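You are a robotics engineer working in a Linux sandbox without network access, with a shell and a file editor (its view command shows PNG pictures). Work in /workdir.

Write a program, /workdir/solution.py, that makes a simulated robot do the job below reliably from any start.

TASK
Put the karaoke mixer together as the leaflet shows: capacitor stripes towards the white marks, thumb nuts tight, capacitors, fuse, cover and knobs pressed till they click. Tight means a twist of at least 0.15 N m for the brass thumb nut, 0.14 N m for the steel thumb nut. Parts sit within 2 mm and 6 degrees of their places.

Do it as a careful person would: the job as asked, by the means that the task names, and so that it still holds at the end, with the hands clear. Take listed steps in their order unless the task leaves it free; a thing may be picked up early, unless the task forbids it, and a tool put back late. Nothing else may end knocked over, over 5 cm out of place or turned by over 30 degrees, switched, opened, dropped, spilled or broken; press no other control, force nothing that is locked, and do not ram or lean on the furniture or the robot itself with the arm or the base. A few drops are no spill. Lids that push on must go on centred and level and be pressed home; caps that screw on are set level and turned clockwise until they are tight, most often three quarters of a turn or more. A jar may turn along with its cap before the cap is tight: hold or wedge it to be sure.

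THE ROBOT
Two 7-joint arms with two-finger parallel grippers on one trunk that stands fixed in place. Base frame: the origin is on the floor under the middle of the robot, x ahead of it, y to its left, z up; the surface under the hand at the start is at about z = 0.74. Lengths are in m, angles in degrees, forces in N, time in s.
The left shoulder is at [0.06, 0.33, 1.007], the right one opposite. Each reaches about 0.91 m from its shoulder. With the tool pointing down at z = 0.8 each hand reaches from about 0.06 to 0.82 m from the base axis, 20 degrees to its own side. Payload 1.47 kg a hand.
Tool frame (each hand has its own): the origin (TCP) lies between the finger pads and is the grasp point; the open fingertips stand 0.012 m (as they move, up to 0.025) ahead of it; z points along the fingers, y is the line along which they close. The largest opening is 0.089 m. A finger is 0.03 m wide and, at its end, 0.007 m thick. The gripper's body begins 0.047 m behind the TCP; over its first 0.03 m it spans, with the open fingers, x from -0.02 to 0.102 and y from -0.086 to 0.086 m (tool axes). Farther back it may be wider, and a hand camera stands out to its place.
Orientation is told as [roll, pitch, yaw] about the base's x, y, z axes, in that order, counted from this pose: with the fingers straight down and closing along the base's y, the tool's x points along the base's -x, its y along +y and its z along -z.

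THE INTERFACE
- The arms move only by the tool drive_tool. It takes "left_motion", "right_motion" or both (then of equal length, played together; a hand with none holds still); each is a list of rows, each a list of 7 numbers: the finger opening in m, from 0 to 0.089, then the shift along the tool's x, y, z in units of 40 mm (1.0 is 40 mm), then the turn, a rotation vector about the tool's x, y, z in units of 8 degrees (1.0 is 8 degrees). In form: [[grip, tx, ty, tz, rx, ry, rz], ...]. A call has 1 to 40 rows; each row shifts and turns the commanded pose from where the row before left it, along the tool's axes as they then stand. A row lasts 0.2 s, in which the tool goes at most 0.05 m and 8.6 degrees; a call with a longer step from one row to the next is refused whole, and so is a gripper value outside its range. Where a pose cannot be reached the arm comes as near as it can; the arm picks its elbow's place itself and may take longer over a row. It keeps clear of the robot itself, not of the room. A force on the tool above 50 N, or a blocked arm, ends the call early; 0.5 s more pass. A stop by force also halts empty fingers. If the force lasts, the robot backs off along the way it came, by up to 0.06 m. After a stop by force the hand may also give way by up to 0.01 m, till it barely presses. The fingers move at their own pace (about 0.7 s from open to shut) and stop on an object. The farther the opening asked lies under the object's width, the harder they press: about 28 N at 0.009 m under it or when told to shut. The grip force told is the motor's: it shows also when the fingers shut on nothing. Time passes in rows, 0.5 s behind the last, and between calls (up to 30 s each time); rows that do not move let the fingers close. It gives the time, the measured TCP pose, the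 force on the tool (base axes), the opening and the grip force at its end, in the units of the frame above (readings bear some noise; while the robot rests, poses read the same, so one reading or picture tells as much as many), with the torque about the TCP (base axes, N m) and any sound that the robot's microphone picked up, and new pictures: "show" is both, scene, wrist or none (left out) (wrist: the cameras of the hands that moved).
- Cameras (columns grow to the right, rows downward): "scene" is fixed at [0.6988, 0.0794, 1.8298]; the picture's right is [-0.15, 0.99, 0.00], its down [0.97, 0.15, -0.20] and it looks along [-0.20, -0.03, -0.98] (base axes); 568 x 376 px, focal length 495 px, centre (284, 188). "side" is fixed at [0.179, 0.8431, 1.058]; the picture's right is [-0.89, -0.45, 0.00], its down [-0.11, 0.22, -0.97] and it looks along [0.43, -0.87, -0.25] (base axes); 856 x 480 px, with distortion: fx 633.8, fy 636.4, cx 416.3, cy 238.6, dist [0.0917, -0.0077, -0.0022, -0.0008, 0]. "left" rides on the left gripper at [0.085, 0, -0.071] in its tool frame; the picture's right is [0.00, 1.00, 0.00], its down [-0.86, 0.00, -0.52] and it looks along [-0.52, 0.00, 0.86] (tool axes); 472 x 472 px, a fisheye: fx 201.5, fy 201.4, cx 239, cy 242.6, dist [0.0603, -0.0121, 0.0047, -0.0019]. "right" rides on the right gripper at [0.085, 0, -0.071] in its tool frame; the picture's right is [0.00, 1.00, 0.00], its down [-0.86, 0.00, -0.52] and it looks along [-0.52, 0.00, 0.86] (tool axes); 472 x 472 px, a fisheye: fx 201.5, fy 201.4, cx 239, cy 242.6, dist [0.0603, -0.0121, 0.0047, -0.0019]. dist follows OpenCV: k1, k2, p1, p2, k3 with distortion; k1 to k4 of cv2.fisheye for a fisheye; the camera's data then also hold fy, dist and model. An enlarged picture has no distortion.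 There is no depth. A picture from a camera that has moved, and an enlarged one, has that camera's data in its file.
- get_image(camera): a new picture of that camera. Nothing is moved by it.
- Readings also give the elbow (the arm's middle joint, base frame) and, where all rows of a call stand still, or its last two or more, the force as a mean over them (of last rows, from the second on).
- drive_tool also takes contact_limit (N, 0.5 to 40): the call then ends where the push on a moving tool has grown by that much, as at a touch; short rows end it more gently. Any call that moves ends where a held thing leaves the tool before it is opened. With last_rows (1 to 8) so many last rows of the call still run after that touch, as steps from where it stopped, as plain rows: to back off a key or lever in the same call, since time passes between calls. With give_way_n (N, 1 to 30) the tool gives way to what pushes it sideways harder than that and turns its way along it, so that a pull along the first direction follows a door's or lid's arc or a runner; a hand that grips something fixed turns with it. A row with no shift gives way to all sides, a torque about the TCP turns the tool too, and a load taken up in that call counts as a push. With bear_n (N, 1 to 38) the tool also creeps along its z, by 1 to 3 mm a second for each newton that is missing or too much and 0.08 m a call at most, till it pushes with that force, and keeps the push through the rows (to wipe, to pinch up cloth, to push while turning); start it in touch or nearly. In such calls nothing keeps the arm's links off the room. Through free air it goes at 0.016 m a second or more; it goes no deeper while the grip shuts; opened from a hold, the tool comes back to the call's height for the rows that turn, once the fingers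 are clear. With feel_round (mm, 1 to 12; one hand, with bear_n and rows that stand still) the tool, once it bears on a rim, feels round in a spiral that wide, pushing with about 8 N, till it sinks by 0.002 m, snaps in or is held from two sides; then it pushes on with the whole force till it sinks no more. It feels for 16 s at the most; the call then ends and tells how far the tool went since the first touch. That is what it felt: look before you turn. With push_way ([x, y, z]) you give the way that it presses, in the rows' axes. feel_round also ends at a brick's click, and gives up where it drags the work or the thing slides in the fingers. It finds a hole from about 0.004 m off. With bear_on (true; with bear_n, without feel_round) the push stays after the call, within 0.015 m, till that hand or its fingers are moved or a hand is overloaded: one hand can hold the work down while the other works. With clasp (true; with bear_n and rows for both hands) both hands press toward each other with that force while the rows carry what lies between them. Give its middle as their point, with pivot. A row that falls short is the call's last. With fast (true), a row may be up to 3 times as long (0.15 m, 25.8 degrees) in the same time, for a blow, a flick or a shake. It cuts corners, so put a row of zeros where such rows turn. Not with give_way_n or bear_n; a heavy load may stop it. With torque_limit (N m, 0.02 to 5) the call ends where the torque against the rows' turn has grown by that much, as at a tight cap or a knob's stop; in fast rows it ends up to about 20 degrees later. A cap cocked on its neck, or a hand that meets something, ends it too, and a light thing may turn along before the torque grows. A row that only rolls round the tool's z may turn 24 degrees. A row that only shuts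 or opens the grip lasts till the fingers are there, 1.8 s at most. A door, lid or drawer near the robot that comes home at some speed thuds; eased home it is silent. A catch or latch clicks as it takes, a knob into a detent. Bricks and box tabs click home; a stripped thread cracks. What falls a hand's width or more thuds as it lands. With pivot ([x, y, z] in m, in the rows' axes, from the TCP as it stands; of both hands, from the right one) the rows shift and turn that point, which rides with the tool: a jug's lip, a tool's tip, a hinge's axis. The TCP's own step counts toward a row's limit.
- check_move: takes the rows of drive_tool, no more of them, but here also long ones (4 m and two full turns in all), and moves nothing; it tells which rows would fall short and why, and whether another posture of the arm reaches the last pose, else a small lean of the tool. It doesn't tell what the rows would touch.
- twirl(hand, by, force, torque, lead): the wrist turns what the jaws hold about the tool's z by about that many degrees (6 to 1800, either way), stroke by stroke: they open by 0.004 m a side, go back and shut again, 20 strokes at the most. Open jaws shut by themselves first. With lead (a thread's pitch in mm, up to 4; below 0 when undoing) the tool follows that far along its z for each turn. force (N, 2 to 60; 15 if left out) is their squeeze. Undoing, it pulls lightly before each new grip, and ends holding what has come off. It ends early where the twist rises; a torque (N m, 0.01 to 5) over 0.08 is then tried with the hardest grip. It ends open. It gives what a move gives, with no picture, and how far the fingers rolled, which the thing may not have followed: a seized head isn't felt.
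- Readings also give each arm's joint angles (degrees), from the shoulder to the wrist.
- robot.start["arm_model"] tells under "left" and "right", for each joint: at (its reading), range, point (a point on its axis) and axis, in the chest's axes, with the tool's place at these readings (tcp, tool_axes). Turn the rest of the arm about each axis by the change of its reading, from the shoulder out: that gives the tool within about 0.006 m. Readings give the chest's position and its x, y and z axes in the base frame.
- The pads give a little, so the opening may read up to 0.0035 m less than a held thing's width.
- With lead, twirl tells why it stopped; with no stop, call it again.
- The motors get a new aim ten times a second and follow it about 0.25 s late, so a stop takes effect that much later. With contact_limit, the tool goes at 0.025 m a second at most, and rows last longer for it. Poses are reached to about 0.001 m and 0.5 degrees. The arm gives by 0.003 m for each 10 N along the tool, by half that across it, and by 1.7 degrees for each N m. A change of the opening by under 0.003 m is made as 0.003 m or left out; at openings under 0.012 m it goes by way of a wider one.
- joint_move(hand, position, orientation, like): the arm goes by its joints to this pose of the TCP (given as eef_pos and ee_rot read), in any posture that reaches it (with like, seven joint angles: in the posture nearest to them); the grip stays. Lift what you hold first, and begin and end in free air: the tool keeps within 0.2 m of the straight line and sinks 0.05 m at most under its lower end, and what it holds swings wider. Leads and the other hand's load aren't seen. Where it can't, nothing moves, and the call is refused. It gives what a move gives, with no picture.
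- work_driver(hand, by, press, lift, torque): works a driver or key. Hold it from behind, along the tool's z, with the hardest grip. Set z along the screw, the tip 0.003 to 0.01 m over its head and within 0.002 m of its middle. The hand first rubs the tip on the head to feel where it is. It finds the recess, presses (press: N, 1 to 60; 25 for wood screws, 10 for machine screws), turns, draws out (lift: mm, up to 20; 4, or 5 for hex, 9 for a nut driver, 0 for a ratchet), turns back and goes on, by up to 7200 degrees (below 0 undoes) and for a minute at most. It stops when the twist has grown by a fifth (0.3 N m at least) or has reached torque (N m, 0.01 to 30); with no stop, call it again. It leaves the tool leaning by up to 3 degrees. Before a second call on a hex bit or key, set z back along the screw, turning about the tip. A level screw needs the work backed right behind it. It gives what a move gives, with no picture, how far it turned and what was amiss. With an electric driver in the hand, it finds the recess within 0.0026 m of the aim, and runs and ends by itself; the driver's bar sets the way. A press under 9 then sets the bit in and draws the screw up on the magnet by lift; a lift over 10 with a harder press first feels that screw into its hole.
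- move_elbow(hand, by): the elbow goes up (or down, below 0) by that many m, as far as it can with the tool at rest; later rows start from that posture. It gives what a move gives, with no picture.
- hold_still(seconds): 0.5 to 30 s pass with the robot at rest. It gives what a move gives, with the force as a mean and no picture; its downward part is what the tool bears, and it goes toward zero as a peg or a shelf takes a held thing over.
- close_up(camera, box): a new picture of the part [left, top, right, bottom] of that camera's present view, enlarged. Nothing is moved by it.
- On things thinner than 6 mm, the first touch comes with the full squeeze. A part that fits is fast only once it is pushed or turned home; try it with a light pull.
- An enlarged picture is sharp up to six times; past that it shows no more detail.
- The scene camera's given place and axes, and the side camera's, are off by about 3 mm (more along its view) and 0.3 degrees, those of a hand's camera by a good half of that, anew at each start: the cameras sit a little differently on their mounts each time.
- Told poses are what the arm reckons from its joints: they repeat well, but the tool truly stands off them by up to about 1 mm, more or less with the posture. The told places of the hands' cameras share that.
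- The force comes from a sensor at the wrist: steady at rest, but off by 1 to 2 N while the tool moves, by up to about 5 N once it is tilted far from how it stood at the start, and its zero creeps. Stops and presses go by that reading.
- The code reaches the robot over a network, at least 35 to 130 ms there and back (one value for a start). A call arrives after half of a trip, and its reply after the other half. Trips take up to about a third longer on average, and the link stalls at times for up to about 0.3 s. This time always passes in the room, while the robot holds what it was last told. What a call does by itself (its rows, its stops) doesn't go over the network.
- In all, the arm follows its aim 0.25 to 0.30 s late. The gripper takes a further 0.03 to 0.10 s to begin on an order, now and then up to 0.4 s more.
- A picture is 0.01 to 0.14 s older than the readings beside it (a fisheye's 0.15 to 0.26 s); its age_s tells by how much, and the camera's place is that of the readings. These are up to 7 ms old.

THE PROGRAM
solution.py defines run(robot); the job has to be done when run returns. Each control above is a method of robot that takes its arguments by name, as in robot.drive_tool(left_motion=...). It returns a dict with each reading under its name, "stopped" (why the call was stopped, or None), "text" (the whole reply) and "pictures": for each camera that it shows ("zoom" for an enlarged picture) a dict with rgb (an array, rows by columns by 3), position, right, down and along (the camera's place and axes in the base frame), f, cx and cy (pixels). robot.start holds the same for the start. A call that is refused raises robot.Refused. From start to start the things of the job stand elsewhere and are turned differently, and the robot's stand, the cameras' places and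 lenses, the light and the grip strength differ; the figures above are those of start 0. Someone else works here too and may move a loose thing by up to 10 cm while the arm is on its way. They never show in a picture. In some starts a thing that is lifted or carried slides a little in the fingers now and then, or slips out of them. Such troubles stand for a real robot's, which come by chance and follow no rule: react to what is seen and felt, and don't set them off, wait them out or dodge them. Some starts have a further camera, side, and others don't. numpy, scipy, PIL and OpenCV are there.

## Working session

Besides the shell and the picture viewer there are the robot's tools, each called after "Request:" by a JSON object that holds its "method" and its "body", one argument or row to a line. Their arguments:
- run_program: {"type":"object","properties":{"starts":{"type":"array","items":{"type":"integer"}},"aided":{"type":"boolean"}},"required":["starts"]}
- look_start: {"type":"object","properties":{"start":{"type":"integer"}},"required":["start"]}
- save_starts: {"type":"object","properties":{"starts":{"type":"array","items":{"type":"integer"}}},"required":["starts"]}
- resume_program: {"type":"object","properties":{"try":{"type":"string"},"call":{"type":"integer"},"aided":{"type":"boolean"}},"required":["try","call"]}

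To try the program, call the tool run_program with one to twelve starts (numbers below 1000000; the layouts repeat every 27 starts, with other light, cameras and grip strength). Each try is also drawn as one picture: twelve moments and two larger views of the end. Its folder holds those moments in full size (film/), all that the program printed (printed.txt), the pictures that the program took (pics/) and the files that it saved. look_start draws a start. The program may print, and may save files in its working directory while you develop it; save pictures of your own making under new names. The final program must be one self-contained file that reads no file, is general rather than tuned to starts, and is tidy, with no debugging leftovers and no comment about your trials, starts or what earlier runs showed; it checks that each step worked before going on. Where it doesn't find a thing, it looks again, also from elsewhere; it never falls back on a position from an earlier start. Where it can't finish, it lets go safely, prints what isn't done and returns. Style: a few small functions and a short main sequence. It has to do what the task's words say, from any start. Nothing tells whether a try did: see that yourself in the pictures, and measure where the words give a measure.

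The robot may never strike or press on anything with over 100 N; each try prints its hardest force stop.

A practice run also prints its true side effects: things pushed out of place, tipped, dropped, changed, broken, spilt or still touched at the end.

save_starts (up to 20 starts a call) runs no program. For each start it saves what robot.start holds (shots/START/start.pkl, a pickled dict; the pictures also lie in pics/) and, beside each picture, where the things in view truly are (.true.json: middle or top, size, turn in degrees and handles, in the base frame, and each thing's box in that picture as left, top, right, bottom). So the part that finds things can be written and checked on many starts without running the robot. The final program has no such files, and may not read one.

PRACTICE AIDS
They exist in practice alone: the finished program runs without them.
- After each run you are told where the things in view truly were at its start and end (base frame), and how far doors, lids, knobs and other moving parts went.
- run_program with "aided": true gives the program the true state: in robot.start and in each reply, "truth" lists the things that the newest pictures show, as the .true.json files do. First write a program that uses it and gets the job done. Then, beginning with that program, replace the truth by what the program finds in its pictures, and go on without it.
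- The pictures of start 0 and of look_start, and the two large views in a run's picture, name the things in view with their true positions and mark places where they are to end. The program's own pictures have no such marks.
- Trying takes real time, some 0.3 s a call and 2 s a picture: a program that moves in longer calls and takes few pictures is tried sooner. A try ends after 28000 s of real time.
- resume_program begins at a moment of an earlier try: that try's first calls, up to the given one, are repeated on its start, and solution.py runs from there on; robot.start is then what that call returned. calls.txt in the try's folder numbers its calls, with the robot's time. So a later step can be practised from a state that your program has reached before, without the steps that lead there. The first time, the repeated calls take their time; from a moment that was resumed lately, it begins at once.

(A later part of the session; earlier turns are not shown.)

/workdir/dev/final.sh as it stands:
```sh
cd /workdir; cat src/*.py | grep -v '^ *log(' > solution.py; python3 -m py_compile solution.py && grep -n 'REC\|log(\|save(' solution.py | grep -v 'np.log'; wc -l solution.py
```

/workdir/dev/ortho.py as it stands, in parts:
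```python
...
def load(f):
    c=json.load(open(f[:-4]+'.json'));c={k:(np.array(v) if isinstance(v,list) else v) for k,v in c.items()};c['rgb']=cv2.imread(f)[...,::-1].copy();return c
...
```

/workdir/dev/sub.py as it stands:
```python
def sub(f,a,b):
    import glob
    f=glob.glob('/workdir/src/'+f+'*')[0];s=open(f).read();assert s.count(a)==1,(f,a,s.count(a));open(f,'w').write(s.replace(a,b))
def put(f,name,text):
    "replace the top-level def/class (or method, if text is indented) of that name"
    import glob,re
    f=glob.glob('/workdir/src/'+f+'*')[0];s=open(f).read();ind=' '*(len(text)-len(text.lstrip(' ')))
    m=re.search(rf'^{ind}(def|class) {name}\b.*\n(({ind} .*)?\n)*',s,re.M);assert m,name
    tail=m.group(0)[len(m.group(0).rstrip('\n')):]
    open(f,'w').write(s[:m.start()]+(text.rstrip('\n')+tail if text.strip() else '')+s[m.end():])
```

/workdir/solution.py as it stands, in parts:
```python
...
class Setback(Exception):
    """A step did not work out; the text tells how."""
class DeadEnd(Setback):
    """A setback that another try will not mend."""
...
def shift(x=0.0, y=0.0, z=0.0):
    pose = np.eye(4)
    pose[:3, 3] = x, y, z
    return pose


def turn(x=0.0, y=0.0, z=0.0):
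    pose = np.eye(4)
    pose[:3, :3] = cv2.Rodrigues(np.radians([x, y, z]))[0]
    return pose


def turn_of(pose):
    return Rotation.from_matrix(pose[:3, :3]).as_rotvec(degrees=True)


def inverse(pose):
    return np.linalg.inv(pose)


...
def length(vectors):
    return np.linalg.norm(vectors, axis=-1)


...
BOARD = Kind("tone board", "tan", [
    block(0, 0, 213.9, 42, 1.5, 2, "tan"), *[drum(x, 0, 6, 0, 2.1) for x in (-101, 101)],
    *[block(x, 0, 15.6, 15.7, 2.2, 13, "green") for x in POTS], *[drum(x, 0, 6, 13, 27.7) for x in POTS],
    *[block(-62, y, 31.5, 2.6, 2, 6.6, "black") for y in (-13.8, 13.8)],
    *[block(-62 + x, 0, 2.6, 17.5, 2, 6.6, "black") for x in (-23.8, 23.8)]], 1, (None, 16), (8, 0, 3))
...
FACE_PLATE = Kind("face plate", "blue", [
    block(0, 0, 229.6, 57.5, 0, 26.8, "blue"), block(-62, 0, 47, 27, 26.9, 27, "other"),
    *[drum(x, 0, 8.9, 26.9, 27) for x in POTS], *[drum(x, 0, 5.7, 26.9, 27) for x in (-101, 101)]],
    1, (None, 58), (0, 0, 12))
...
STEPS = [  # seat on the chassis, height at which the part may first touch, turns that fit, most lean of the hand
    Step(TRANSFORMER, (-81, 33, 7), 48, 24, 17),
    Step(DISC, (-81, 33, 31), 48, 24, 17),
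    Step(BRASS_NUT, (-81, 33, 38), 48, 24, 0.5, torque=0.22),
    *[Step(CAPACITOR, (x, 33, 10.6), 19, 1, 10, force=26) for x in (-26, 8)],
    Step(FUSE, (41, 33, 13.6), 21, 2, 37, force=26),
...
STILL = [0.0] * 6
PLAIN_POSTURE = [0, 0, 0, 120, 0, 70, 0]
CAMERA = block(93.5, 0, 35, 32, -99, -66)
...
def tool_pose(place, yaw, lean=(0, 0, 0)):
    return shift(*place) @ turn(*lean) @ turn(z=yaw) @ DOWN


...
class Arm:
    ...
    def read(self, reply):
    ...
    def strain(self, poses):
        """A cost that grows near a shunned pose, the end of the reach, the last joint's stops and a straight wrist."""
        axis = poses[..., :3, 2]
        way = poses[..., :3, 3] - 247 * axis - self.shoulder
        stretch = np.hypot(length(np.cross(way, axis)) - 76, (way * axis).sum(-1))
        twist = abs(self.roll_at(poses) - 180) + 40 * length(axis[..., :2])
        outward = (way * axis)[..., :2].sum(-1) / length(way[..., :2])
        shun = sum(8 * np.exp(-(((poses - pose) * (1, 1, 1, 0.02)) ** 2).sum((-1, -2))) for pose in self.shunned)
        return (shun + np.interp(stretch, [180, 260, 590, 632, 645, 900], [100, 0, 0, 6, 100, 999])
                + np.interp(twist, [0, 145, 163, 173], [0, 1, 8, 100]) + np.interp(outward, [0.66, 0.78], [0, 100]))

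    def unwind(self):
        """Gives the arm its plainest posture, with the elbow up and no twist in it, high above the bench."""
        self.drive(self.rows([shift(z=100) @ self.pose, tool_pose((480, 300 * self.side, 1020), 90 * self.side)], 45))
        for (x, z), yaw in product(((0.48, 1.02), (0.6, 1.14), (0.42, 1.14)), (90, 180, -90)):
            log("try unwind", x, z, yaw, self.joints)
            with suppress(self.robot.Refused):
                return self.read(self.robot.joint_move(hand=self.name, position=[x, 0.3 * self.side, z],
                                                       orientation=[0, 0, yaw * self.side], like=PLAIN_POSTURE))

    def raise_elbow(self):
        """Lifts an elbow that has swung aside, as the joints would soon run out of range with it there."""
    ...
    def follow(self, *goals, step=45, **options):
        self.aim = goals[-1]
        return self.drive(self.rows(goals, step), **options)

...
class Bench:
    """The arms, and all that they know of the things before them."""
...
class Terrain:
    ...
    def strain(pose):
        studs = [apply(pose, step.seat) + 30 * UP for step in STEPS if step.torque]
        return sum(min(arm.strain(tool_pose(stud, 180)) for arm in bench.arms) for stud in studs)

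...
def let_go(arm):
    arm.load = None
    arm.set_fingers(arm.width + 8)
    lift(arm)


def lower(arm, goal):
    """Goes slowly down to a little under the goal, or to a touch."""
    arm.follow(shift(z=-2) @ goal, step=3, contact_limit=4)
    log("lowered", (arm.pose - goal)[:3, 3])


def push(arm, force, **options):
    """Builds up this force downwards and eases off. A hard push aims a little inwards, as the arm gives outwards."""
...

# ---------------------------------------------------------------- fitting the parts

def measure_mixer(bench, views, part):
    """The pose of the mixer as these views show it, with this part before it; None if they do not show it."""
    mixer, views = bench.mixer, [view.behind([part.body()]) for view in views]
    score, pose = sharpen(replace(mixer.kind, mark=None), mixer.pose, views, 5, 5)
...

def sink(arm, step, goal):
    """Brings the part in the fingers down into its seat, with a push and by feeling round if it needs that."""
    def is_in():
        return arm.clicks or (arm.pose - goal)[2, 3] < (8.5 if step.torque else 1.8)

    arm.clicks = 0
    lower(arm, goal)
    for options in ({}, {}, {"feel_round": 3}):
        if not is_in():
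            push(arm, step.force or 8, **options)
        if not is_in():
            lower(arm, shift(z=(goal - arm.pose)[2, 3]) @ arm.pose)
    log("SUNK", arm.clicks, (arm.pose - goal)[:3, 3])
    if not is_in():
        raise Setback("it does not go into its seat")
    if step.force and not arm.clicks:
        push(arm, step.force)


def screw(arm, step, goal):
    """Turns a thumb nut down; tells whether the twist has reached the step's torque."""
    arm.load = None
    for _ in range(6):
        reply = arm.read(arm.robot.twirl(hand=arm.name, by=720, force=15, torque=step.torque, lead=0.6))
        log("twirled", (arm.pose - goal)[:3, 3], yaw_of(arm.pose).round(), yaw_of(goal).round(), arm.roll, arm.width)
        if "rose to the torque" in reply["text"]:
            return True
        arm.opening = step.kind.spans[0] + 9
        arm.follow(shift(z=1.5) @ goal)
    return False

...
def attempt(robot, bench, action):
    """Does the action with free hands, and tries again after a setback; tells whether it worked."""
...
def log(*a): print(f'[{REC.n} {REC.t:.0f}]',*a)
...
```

```bash
cd /workdir && python3 - <<'E'
exec(open('dev/sub.py').read())
sub('d_','PLAIN_POSTURE = [0, 0, 0, 120, 0, 70, 0]','PLAIN_POSTURE = (0, 0, 0, 120, 0, 70)  # of all joints but the last')
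sub('d_','''(90, 180, -90)):
            log("try unwind", x, z, yaw, self.joints)
            with suppress(self.robot.Refused):
                return self.read(self.robot.joint_move(hand=self.name, position=[x, 0.3 * self.side, z],
                                                       orientation=[0, 0, yaw * self.side], like=PLAIN_POSTURE))
''','''(90, 180, -90)):
            log("try unwind", x, z, yaw, self.joints)
            like = [*PLAIN_POSTURE, yaw % 360 - 180]
            with suppress(self.robot.Refused):
                return self.read(self.robot.joint_move(hand=self.name, position=[x, 0.3 * self.side, z],
                                                       orientation=[0, 0, yaw * self.side], like=like))
''')
sub('d_','''for pose in self.shunned)
        return''','''for pose in self.shunned)
        shun += np.interp(sum(length((poses - pose)[..., :2, 3]) < 30 for pose in self.shunned), [3, 6], [0, 35])
        return''')
sub('h_','''# ---------------------------------------------------------------- fitting the parts
''','''# ---------------------------------------------------------------- fitting the parts

SIDESTEPS = (shift(y=2.5), shift(y=-2.5), shift(x=2.5), shift(x=-2.5), turn(z=1.3), turn(z=-1.3))

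''')
put('h_','sink','''def sink(arm, step, goal):
    """Brings the part in the fingers down into its seat, with a push and by feeling round if it needs that.

    A part that has to go over two studs is then also tried a little to each side."""
    def is_in():
        return arm.clicks or (arm.pose - goal)[2, 3] < (8.5 if step.torque else 1.8)

    def urge(**options):
        if not is_in():
            push(arm, step.force or 8, **options)
        if not is_in():
            lower(arm, shift(z=(goal - arm.pose)[2, 3]) @ arm.pose)

    arm.clicks = 0
    lower(arm, goal)
    for options in ({}, {}, {"feel_round": 3}):
        urge(**options)
    for sidestep in SIDESTEPS if step.kind in (BOARD, FACE_PLATE) else ():
        if not is_in():
            beside = goal @ arm.load.pose @ sidestep @ inverse(arm.load.pose)
            log("SIDESTEP", sidestep[:2, 3], turn_of(sidestep))
            arm.follow(shift(z=5) @ arm.pose, shift(z=(arm.pose - goal)[2, 3] + 5) @ beside, step=5)
            lower(arm, beside)
            urge()
    log("SUNK", arm.clicks, (arm.pose - goal)[:3, 3])
    if not is_in():
        raise Setback("it does not go into its seat")
    if step.force and not arm.clicks:
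        push(arm, step.force)
''')
E
cat > /tmp/x.py <<'E'
import os
_S=int(os.getcwd()[-3:]);_sink=sink
def sink(arm,step,goal):
    if step.kind is FACE_PLATE:
        off={299:shift(y=4.5),298:shift(x=-4.5),297:turn(z=2.2),296:shift(y=-3)}[_S]
        up=(arm.pose-goal)[2,3]
        goal=goal@arm.load.pose@off@inverse(arm.load.pose);arm.follow(shift(z=up)@goal)
    try:_sink(arm,step,goal)
    finally:
        if step.kind is FACE_PLATE: raise DeadEnd('stop')
def _run(robot):
    b=Bench(robot)
    attempt(robot,b,calibrate);attempt(robot,b,prepare)
    first=[STEPS[7],STEPS[9]];b.todo=first+[s for s in STEPS if not any(s is f for f in first)]
    attempt(robot,b,install) and attempt(robot,b,install)
    for a in b.arms:
        if a.load: let_go(a);a.unwind();log('UNWOUND',a.joints)
E
sh dev/build.sh /tmp/x.py; tail -25 solution.py | head -8; cat dev/build.sh; python3 - <<'E'
import solution as s, pickle, glob, types, numpy as np
st=pickle.load(open(sorted(glob.glob('shots/*/start.pkl'))[0],'rb'))
a=s.Arm(types.SimpleNamespace(start=st),'left')
p=s.tool_pose((600,0,800),180);P=np.array([p,s.tool_pose((600,0,800),90),s.tool_pose((500,100,800),180)])
for n in range(8):
    print(n,a.strain(p),a.strain(P));a.shunned.append(p)
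E
```

```text
sys.stdout=open('log.txt','w',buffering=1)
def save(b):
    pickle.dump(([(t.kind.name,t.pose) for t in b.things],b.clutter,[a.mount for a in b.arms],len(b.todo),[a.opening for a in b.arms]),open(f'state{REC.n:04d}.pkl','wb'));return ''
_run=run
def run(robot):
    try: _run(Rec(robot))
    except Exception:
        import traceback;traceback.print_exc(file=sys.stdout)
cd /workdir; cat src/*.py dev/rec.py > solution.py
cat >> solution.py <<'X'
_run=run
def run(robot):
    try: _run(Rec(robot))
    except Exception:
        import traceback;traceback.print_exc(file=sys.stdout)
X
[ -n "$1" ] && cat $1 >> solution.py; python3 -m py_compile solution.py
Traceback (most recent call last):
  File "<stdin>", line 1, in <module>
  File "/workdir/solution.py", line 1583, in <module>
    _S=int(os.getcwd()[-3:]);_sink=sink
ValueError: invalid literal for int() with base 10: 'dir'
```

```bash
cd /workdir && sh dev/final.sh; awk 'length>120' solution.py; python3 - <<'E'
import solution as s, pickle, glob, types, numpy as np
st=pickle.load(open(sorted(glob.glob('shots/*/start.pkl'))[0],'rb'))
a=s.Arm(types.SimpleNamespace(start=st),'left')
p=s.tool_pose((600,0,800),180);P=np.array([p,s.tool_pose((600,0,800),90),s.tool_pose((500,100,800),180)])
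for n in range(8):
    print(n,a.strain(p),a.strain(P));a.shunned.append(p)
E
cp solution.py dev/final_v11.py; sh dev/build.sh /tmp/x.py
```

```text
1529 solution.py
0 0.21686216286903812 [0.21686216 0.40382749 0.19046722]
1 8.216862162869038 [8.21686216 0.5503526  0.19315092]
2 16.216862162869038 [16.21686216  0.69687771  0.19583462]
3 24.216862162869038 [24.21686216  0.84340283  0.19851832]
4 43.8835288295357 [43.88352883 12.6565946   0.20120202]
5 63.55019549620236 [63.5501955  24.46978638  0.20388572]
6 83.21686216286903 [83.21686216 36.28297816  0.20656942]
7 91.21686216286903 [91.21686216 36.42950327  0.20925312]
```

Request:
{"method": "run_program", "body": {
  "starts": [296,297,298,299],
  "aided": true
}}

```text
start 296: the program ran to its end; ended at 146 s after 101 calls; force stops 0; side effects: none; picture: runs/043_start296/film.png
truly, at the start (base frame, m): mixer chassis middle [0.639, 0.034, 0.764], turned -87.0 degrees; ring transformer middle [0.874, 0.321, 0.752], turned 154.0 degrees; clamp disc middle [0.536, 0.198, 0.743], turned -49.0 degrees; black heat sink middle [0.575, -0.133, 0.758], turned -48.0 degrees; brown tone board middle [0.697, 0.426, 0.754], turned -97.0 degrees; radio module middle [0.567, -0.198, 0.748], turned -84.0 degrees; blue face plate middle [0.76, 0.17, 0.753], turned -90.0 degrees; brass thumb nut middle [0.541, 0.28, 0.745], turned -133.0 degrees; blue capacitor middle [0.557, -0.332, 0.756], turned -100.0 degrees; blue capacitor middle [0.523, 0.015, 0.756], turned 154.0 degrees; red fuse middle [0.531, 0.064, 0.743], turned -65.0 degrees; steel thumb nut middle [0.6, 0.191, 0.745], turned -92.0 degrees; steel thumb nut middle [0.682, 0.197, 0.745], turned -79.0 degrees; black knob middle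 [0.684, -0.215, 0.748], turned -132.0 degrees; black knob middle [0.625, -0.212, 0.748], turned -136.0 degrees; black knob middle [0.537, -0.086, 0.748], turned -100.0 degrees
truly, at the end (base frame, m): mixer chassis middle [0.639, 0.034, 0.764], turned -87.0 degrees; ring transformer middle [0.874, 0.321, 0.752], turned 154.0 degrees; clamp disc middle [0.536, 0.198, 0.743], turned -49.0 degrees; black heat sink middle [0.575, -0.133, 0.758], turned -48.0 degrees; brown tone board middle [0.606, 0.032, 0.771], turned -87.0 degrees; radio module middle [0.567, -0.198, 0.748], turned -84.0 degrees; blue face plate middle [0.606, 0.032, 0.761], turned -87.0 degrees; brass thumb nut middle [0.541, 0.28, 0.745], turned -133.0 degrees; blue capacitor middle [0.557, -0.332, 0.756], turned -100.0 degrees; blue capacitor middle [0.523, 0.015, 0.756], turned 154.0 degrees; red fuse middle [0.531, 0.064, 0.743], turned -65.0 degrees; steel thumb nut middle [0.6, 0.191, 0.745], turned -92.0 degrees; steel thumb nut middle [0.682, 0.197, 0.745], turned -79.0 degrees; black knob middle [0.684, -0.215, 0.748], turned -132.0 degrees; black knob middle [0.625, -0.212, 0.748], turned -136.0 degrees; black knob middle [0.537, -0.086, 0.748], turned -100.0 degrees

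start 297: the program ran to its end; ended at 170 s after 113 calls; force stops 0; side effects: none; picture: runs/043_start297/film.png
truly, at the start (base frame, m): mixer chassis middle [0.537, 0.003, 0.764], turned -89.0 degrees; ring transformer middle [0.46, 0.196, 0.752], turned 7.0 degrees; clamp disc middle [0.732, 0.359, 0.743], turned 162.0 degrees; black heat sink middle [0.459, -0.221, 0.758], turned 151.0 degrees; brown tone board middle [0.584, 0.315, 0.754], turned -2.0 degrees; radio module middle [0.428, -0.036, 0.748], turned 115.0 degrees; blue face plate middle [0.66, 0.12, 0.753], turned -90.0 degrees; brass thumb nut middle [0.742, 0.273, 0.745], turned 149.0 degrees; blue capacitor middle [0.546, -0.268, 0.756], turned -174.0 degrees; blue capacitor middle [0.484, -0.382, 0.756], turned 118.0 degrees; red fuse middle [0.453, -0.164, 0.743], turned 178.0 degrees; steel thumb nut middle [0.603, 0.251, 0.745], turned 81.0 degrees; steel thumb nut middle [0.582, 0.422, 0.745], turned -164.0 degrees; black knob middle [0.542, -0.44, 0.748], turned -32.0 degrees; black knob middle [0.587, -0.153, 0.748], turned -158.0 degrees; black knob middle [0.549, -0.223, 0.748], turned -90.0 degrees
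truly, at the end (base frame, m): mixer chassis middle [0.536, 0.003, 0.764], turned -88.0 degrees; ring transformer middle [0.46, 0.196, 0.752], turned 7.0 degrees; clamp disc middle [0.732, 0.359, 0.743], turned 162.0 degrees; black heat sink middle [0.459, -0.221, 0.758], turned 151.0 degrees; brown tone board middle [0.504, 0.002, 0.771], turned -88.0 degrees; radio module middle [0.428, -0.036, 0.748], turned 115.0 degrees; blue face plate middle [0.503, 0.002, 0.761], turned -88.0 degrees; brass thumb nut middle [0.742, 0.273, 0.745], turned 149.0 degrees; blue capacitor middle [0.546, -0.268, 0.756], turned -174.0 degrees; blue capacitor middle [0.484, -0.382, 0.756], turned 118.0 degrees; red fuse middle [0.453, -0.164, 0.743], turned 178.0 degrees; steel thumb nut middle [0.603, 0.251, 0.745], turned 81.0 degrees; steel thumb nut middle [0.582, 0.422, 0.745], turned -164.0 degrees; black knob middle [0.542, -0.44, 0.748], turned -32.0 degrees; black knob middle [0.587, -0.153, 0.748], turned -158.0 degrees; black knob middle [0.549, -0.223, 0.748], turned -90.0 degrees

start 298: the program ran to its end; ended at 151 s after 100 calls; force stops 0; side effects: none; picture: runs/043_start298/film.png
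truly, at the start (base frame, m): mixer chassis middle [0.645, -0.084, 0.764], turned -89.0 degrees; ring transformer middle [0.631, 0.084, 0.752], turned -97.0 degrees; clamp disc middle [0.675, 0.203, 0.743], turned -124.0 degrees; black heat sink middle [0.616, -0.246, 0.758], turned 77.0 degrees; brown tone board middle [0.537, 0.193, 0.754], turned -94.0 degrees; radio module middle [0.694, -0.362, 0.748], turned -135.0 degrees; blue face plate middle [0.76, 0.07, 0.753], turned -90.0 degrees; brass thumb nut middle [0.798, 0.278, 0.745], turned -169.0 degrees; blue capacitor middle [0.525, -0.064, 0.756], turned -140.0 degrees; blue capacitor middle [0.535, -0.182, 0.756], turned 47.0 degrees; red fuse middle [0.597, -0.307, 0.743], turned -4.0 degrees; steel thumb nut middle [0.721, 0.288, 0.745], turned 143.0 degrees; steel thumb nut middle [0.695, 0.098, 0.745], turned 162.0 degrees; black knob middle [0.629, -0.445, 0.748], turned 172.0 degrees; black knob middle [0.524, 0.031, 0.748], turned -27.0 degrees; black knob middle [0.704, -0.269, 0.748], turned -100.0 degrees
truly, at the end (base frame, m): mixer chassis middle [0.644, -0.084, 0.764], turned -89.0 degrees; ring transformer middle [0.631, 0.084, 0.752], turned -97.0 degrees; clamp disc middle [0.675, 0.203, 0.743], turned -124.0 degrees; black heat sink middle [0.616, -0.246, 0.758], turned 77.0 degrees; brown tone board middle [0.611, -0.084, 0.771], turned -90.0 degrees; radio module middle [0.694, -0.362, 0.748], turned -135.0 degrees; blue face plate middle [0.612, -0.084, 0.761], turned -89.0 degrees; brass thumb nut middle [0.798, 0.278, 0.745], turned -169.0 degrees; blue capacitor middle [0.525, -0.064, 0.756], turned -140.0 degrees; blue capacitor middle [0.535, -0.182, 0.756], turned 47.0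 degrees; red fuse middle [0.597, -0.307, 0.743], turned -4.0 degrees; steel thumb nut middle [0.721, 0.288, 0.745], turned 143.0 degrees; steel thumb nut middle [0.695, 0.098, 0.745], turned 162.0 degrees; black knob middle [0.629, -0.445, 0.748], turned 172.0 degrees; black knob middle [0.524, 0.031, 0.748], turned -27.0 degrees; black knob middle [0.704, -0.269, 0.748], turned -100.0 degrees

start 299: the program ran to its end; ended at 191 s after 116 calls; force stops 0; side effects: none; picture: runs/043_start299/film.png
truly, at the start (base frame, m): mixer chassis middle [0.638, -0.04, 0.764], turned -95.0 degrees; ring transformer middle [0.658, 0.179, 0.752], turned 118.0 degrees; clamp disc middle [0.728, 0.399, 0.743], turned -149.0 degrees; black heat sink middle [0.778, -0.363, 0.758], turned -36.0 degrees; brown tone board middle [0.561, 0.237, 0.754], turned 83.0 degrees; radio module middle [0.642, -0.406, 0.748], turned 95.0 degrees; blue face plate middle [0.76, 0.12, 0.753], turned -90.0 degrees; brass thumb nut middle [0.713, 0.271, 0.745], turned -7.0 degrees; blue capacitor middle [0.537, -0.408, 0.756], turned 148.0 degrees; blue capacitor middle [0.623, -0.204, 0.756], turned -84.0 degrees; red fuse middle [0.595, -0.244, 0.743], turned 126.0 degrees; steel thumb nut middle [0.64, 0.341, 0.745], turned -24.0 degrees; steel thumb nut middle [0.874, 0.247, 0.745], turned 100.0 degrees; black knob middle [0.686, -0.21, 0.748], turned 121.0 degrees; black knob middle [0.725, -0.318, 0.748], turned -169.0 degrees; black knob middle [0.546, -0.246, 0.748], turned 32.0 degrees
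truly, at the end (base frame, m): mixer chassis middle [0.642, -0.042, 0.764], turned -95.0 degrees; ring transformer middle [0.658, 0.179, 0.752], turned 118.0 degrees; clamp disc middle [0.728, 0.399, 0.743], turned -149.0 degrees; black heat sink middle [0.778, -0.363, 0.758], turned -36.0 degrees; brown tone board middle [0.609, -0.04, 0.771], turned -95.0 degrees; radio module middle [0.642, -0.406, 0.748], turned 95.0 degrees; blue face plate middle [0.609, -0.04, 0.761], turned -95.0 degrees; brass thumb nut middle [0.713, 0.271, 0.745], turned -7.0 degrees; blue capacitor middle [0.537, -0.408, 0.756], turned 148.0 degrees; blue capacitor middle [0.623, -0.204, 0.756], turned -84.0 degrees; red fuse middle [0.595, -0.244, 0.743], turned 126.0 degrees; steel thumb nut middle [0.64, 0.341, 0.745], turned -24.0 degrees; steel thumb nut middle [0.874, 0.247, 0.745], turned 100.0 degrees; black knob middle [0.686, -0.21, 0.748], turned 121.0 degrees; black knob middle [0.725, -0.318, 0.748], turned -169.0 degrees; black knob middle [0.546, -0.246, 0.748], turned 32.0 degrees
```

```bash
cd /workdir && sh dev/final.sh; for s in 296 297 298 299; do echo "== $s"; sed -n '/===== face/,$p' runs/043_start$s/log.txt | grep -v "^before\|^eased\|^elbow\|^inspect\|^at pick\|^gripped" | cut -c1-200; done
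```

```text
1529 solution.py
== 296
[70 98] ===== face plate 
[70 98] plan left 9.3 direct yaw 90 93 lean [-4. -4.] 89
[74 101] inspect face plate 0.94 [0.6 0.9 0. ] -0.2
[74 101] plan left 9.2 direct yaw 90 93 lean [-4. -4.] 89
[76 105] at pick [0.6 0.2 0.2]
[77 106] gripped 58.8 58
[80 107] at grip 0 [-0.4  0.7  0. ] [-1.3 -0.2  0.1] 0.85 58.8
[86 114] in hand 0 [-0.   0.   0.1] [ 0. -0. -0.] 0.82 58.8
[86 114] mixer 0.6 [ 0.4  0.  -0. ] 0.1
[89 123] lowered [ 0.9  0.8 12.5]
[89 123] before [603.3  33.5 793.1] [0.2, 0.7, -1.7]
[90 126] bore 8 {} [603.8  33.3 788.7] [-0.7, 1.7, 5.8]
[91 127] eased [603.1  33.4 788.4] [1.6, 0.1, 0.3]
[92 128] lowered [ 0.2 -0.2  7.8]
[92 128] before [603.3  33.2 788.4] [0.8, 0.4, 0.2]
[93 131] bore 8 {} [604.   32.8 788.6] [-1.1, 0.7, 7.0]
[94 132] eased [603.6  33.2 788.7] [0.4, 0.4, 0.5]
[95 133] lowered [ 0.2 -0.2  8.1]
[95 133] before [603.8  33.  788.7] [0.4, 0.4, 0.1]
[96 138]    > drive_tool the left tool went since the first touch: [0.0014, 0.0014, -0.0077]|stopped in row 10 (left hand): it sank and bears again, or is held from two sides; the commanded pose is no
[96 138] bore 8 {'feel_round': 3} [605.3  34.2 780.7] [0.1, 0.6, 1.0]
[97 139] eased [605.2  34.3 781.2] [0.0, 0.6, -1.4]
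[97 139] SUNK 0 [2.8 1.6 0.6]
[97 139] SETBACK stop
Cannot go on: stop
[100 144] try unwind 0.48 1.02 90 [36.0, -13.0, -29.1, 120.2, -6.5, 71.1, -80.2]
[101 146] UNWOUND [5.0, -11.0, -1.0, 120.0, -0.1, 70.9, -85.8]
== 297
[71 102] ===== face plate 
[71 102] plan left 12.5 direct yaw 90 91 lean [ -4. -12.] 70
[75 106] inspect face plate 0.91 [ 0.5  0.1 -0. ] 0.0
[75 106] plan left 12.7 direct yaw 90 91 lean [ -4. -12.] 70
[77 109] at pick [0.7 0.1 0.2]
[78 110] gripped 60.5 58
[81 111] at grip 0 [-0.5  1.8  0. ] [-3.5  0.1 -0.5] 0.86 60.5
[87 118] in hand 0 [-0. -0.  0.] [ 0.2 -0.1  0. ] 0.8 60.5
[87 118] mixer 0.56 [ 0.   0.3 -0. ] 0.1
[90 128] lowered [ 0.3  0.1 14.7]
[90 128] before [501.4   2.6 795.4] [0.3, 0.0, 0.0]
[91 130] bore 8 {} [502.3   1.9 795.3] [-1.0, 1.4, 5.7]
[92 132] eased [501.3   3.1 795.3] [0.4, 0.8, -0.7]
[93 133] lowered [ 0.2 -0.2 14.6]
[93 133] before [501.5   2.9 795.3] [0.1, -0.1, 0.5]
[94 135] bore 8 {} [501.7   2.2 795.3] [-1.3, 1.4, 6.1]
[95 136] eased [500.9   3.  795.3] [0.0, 0.7, 0.2]
[96 138] lowered [ 0.2 -0.5 14.6]
[96 138] before [501.1   2.5 795.3] [-1.2, 1.0, 3.2]
[97 147]    > drive_tool the left tool went since the first touch: [0.0008, 0.001, -0.0065]|stopped in row 10 (left hand): it sank and bears again, or is held from two sides; the commanded pose is now
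[97 147] bore 8 {'feel_round': 3} [502.3   3.3 788.8] [0.3, -0.2, 1.8]
[98 148] eased [502.3   3.3 789.3] [0.5, -0.6, -1.6]
[99 149] lowered [ 0.3 -0.5  8.2]
[99 149] SIDESTEP [0.  2.5] [0. 0. 0.]
[101 151] lowered [ 0.2  0.3 12.5]
[101 151] before [503.8   3.  793.2] [0.6, 0.1, -1.5]
[102 154] bore 8 {} [503.2   2.  789.2] [-3.6, 1.7, 7.3]
[103 155] eased [503.4   2.8 789.6] [-0.9, 0.2, -1.4]
[104 156] lowered [-0.1 -0.5  8.6]
[104 156] SIDESTEP [ 0.  -2.5] [0. 0. 0.]
[106 159] lowered [ 1.5  0.5 10.2]
[106 159] before [500.1   2.9 790.9] [2.5, -1.0, -1.6]
[107 162] bore 8 {} [500.1   2.4 782.4] [1.3, 1.7, 7.0]
[108 163] eased [499.9   2.4 782.8] [3.9, -0.1, -0.1]
[109 164] lowered [-0.2  0.2  1.6]
[109 164] SUNK 0 [-1.4  0.1  1.6]
[109 164] SETBACK stop
Cannot go on: stop
[112 169] try unwind 0.48 1.02 90 [2.4, -11.3, 1.4, 120.3, 0.5, 70.6, -86.5]
[113 170] UNWOUND [2.4, -10.8, 1.6, 119.8, 0.1, 71.2, -86.1]
== 298
[67 94] ===== face plate 
[67 94] plan left 14.5 direct yaw 90 90 lean [ -4. -12.] 70
[69 99]    > move_elbow left hand out of reach, approached as far as the arm can: row 1
[69 99] elbow [21.5, -26.3, -32.8, 141.0, -15.6, 62.7, -135.9] [ -13.9  389.9 1288.9]
[73 104] inspect face plate 0.92 [ 0.1 -0.9 -0. ] -0.1
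[73 104] plan left 13.7 direct yaw 90 90 lean [ -4. -12.] 70
[75 107] at pick [ 0.6  0.3 -0. ]
[76 108] gripped 60.5 58
[79 109] at grip 0 [-0.3  1.9  0.2] [-4.1 -0.2 -0.4] 0.89 60.5
[85 117] in hand 0 [-0.  -0.   0.1] [ 0.1 -0.   0. ] 0.83 60.5
[85 117] mixer 0.59 [-0.2  0.5 -0. ] -0.0
[88 126] lowered [ 0.2 -0.8 13.8]
[88 126] before [607.7 -80.  795.3] [0.1, 0.0, -0.1]
[89 128] bore 8 {} [607.8 -80.1 795.3] [-0.3, 0.4, 5.3]
[90 130] eased [606.8 -79.4 795.3] [-0.7, -0.3, 1.8]
[91 131] lowered [ 0.3 -0.1 13.8]
[91 131] before [607.1 -79.5 795.3] [-0.2, 0.3, 0.2]
[92 134] bore 8 {} [608.  -80.1 795.2] [-0.3, 0.6, 5.9]
[93 135] eased [607.  -79.5 795.3] [0.6, -0.2, 0.5]
[94 136] lowered [ 0.3 -0.2 13.8]
[94 136] before [607.3 -79.7 795.3] [0.1, 0.0, 0.3]
[95 142]    > drive_tool the left tool went since the first touch: [0.0001, -0.0033, -0.014]|stopped in row 10 (left hand): it sank and bears again, or is held from two sides; the commanded pose is no
[95 142] bore 8 {'feel_round': 3} [607.9 -83.2 781.4] [0.2, -0.5, 0.7]
[96 144] eased [607.9 -83.2 781.7] [-0.5, -0.7, -1.8]
[96 144] SUNK 0 [ 0.4 -4.   0.2]
[96 144] SETBACK stop
Cannot go on: stop
[99 150] try unwind 0.48 1.02 90 [45.2, -14.3, -37.1, 119.9, -8.9, 71.7, -78.0]
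[100 151] UNWOUND [5.4, -11.0, -1.2, 120.0, -0.1, 70.9, -85.6]
== 299
[69 103] ===== face plate 
[69 103] plan left 13.4 direct yaw 90 85 lean [ -4.1 -12. ] 70
[70 105]    > move_elbow left hand out of reach, approached as far as the arm can: row 1
[70 105] elbow [17.2, 49.2, 27.1, 71.1, -22.2, 64.8, -49.2] [ 294.   231.9 1162.9]
[74 108] inspect face plate 0.96 [-1.4  0.7  0. ] 0.3
[74 108] plan left 11.8 direct yaw 90 85 lean [ -4. -12.] 70
[76 112] at pick [-0.4 -0.3  0.2]
[77 113] gripped 60.5 58
[80 114] at grip 0 [-0.1  1.8  0.2] [-3.9 -0.1  0.1] 0.84 60.5
[86 121] in hand 0 [ 0.  -0.1  0.1] [ 0.3  0.  -0. ] 0.84 60.5
[86 121] mixer 0.59 [ 0.7 -0.1  0. ] 0.2
[89 131] lowered [ 0.7 -0.9 13.7]
[89 131] before [607.4 -36.3 795.1] [0.2, -0.9, 0.3]
[90 134] bore 8 {} [607.9 -36.4 795. ] [-1.6, 0.7, 6.5]
[91 135] eased [607.1 -35.7 795.2] [0.2, -0.7, 0.1]
[92 136] lowered [ 0.2 -0.1 13.7]
[92 136] before [607.3 -35.8 795.1] [0.1, -0.2, 0.3]
[93 139] bore 8 {} [607.7 -36.4 795. ] [-1.8, 0.8, 6.7]
[94 140] eased [606.9 -35.4 795.2] [0.2, -0.8, 0.2]
[95 141] lowered [ 0.4 -0.2 13.8]
[95 141] before [607.3 -35.6 795.2] [0.1, -0.4, 0.3]
[96 158]    > drive_tool the left tool went since the first touch: [-0.0028, -0.0005, 0.0003]
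[96 158] bore 8 {'feel_round': 3} [605.  -36.6 795.6] [0.4, -2.9, 6.4]
[97 160] eased [603.5 -34.  795.2] [-0.1, -0.4, -0.8]
[98 161] lowered [ 0.9 -0.6 14. ]
[98 161] SIDESTEP [0.  2.5] [0. 0. 0.]
[100 164] lowered [ 0.8 -0.5 14.2]
[100 164] before [610.  -36.1 795.6] [0.1, -0.3, 0.3]
[101 166] bore 8 {} [609.9 -35.9 795.7] [-1.6, 0.5, 6.7]
[102 168] eased [609.2 -35.  795.5] [0.0, -0.5, -0.9]
[103 169] lowered [ 0.7 -0.5 14.1]
[103 169] SIDESTEP [ 0.  -2.5] [0. 0. 0.]
[105 172] lowered [-0.2  0.8 13.9]
[105 172] before [604.  -34.4 795.3] [0.1, -0.4, 0.0]
[106 174] bore 8 {} [604.3 -35.5 795.4] [-1.8, 0.7, 6.6]
[107 176] eased [602.6 -34.3 794.3] [-0.8, -0.2, -1.5]
[108 177] lowered [ 0.  -0.8  2.6]
[108 177] SIDESTEP [2.5 0. ] [0. 0. 0.]
[110 180] lowered [-1.1  0.5  5.2]
[110 180] before [605.4 -37.4 786.6] [-2.8, 1.3, -0.7]
[111 182] bore 8 {} [606.  -37.5 782.2] [-6.0, 4.2, 7.0]
[112 184] eased [606.  -37.5 782.2] [-2.5, 1.5, -0.4]
[112 184] SUNK 0 [-0.7 -2.1  0.8]
[112 184] SETBACK stop
Cannot go on: stop
[115 190] try unwind 0.48 1.02 90 [-14.5, -11.4, 17.1, 119.5, 3.4, 71.4, -88.6]
[116 191] UNWOUND [5.4, -10.9, -1.1, 119.9, -0.5, 71.0, -85.5]
```

```bash
cd /workdir && python3 - <<'E'
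exec(open('dev/sub.py').read())
sub('h_','SIDESTEPS = (shift(y=2.5), shift(y=-2.5), shift(x=2.5), shift(x=-2.5), turn(z=1.3), turn(z=-1.3))',
 'SIDESTEPS = [way for by in (shift(y=2.5), shift(x=2.5), turn(z=1.3), shift(y=5)) for way in (by, inverse(by))]')
E
sh dev/final.sh; awk 'length>120' solution.py; python3 -c "
import solution as s
print([(w[:2,3].round(1).tolist(), round(s.turn_of(w)[2],1)) for w in s.SIDESTEPS])"; python3 -m pyflakes solution.py 2>&1 | head; grep -n -A4 "^SIDESTEPS" solution.py; grep -n "print(\|open(" solution.py; cp solution.py dev/final_v11.py; rm -rf dev/src_v11; cp -r src dev/src_v11
```

```text
1529 solution.py
[([0.0, 2.5], np.float64(0.0)), ([0.0, -2.5], np.float64(0.0)), ([2.5, 0.0], np.float64(0.0)), ([-2.5, 0.0], np.float64(0.0)), ([0.0, 0.0], np.float64(1.3)), ([0.0, 0.0], np.float64(-1.3)), ([0.0, 5.0], np.float64(0.0)), ([0.0, -5.0], np.float64(0.0))]
python3.13: No module named pyflakes
1359:SIDESTEPS = [way for by in (shift(y=2.5), shift(x=2.5), turn(z=1.3), shift(y=5)) for way in (by, inverse(by))]
1360-
1361-
1362-def measure_mixer(bench, views, part):
1363-    """The pose of the mixer as these views show it, with this part before it; None if they do not show it."""
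1516:                print("Cannot go on:", setback)
1529:    print("Not done: " + left if left else "The mixer is put together.")
```

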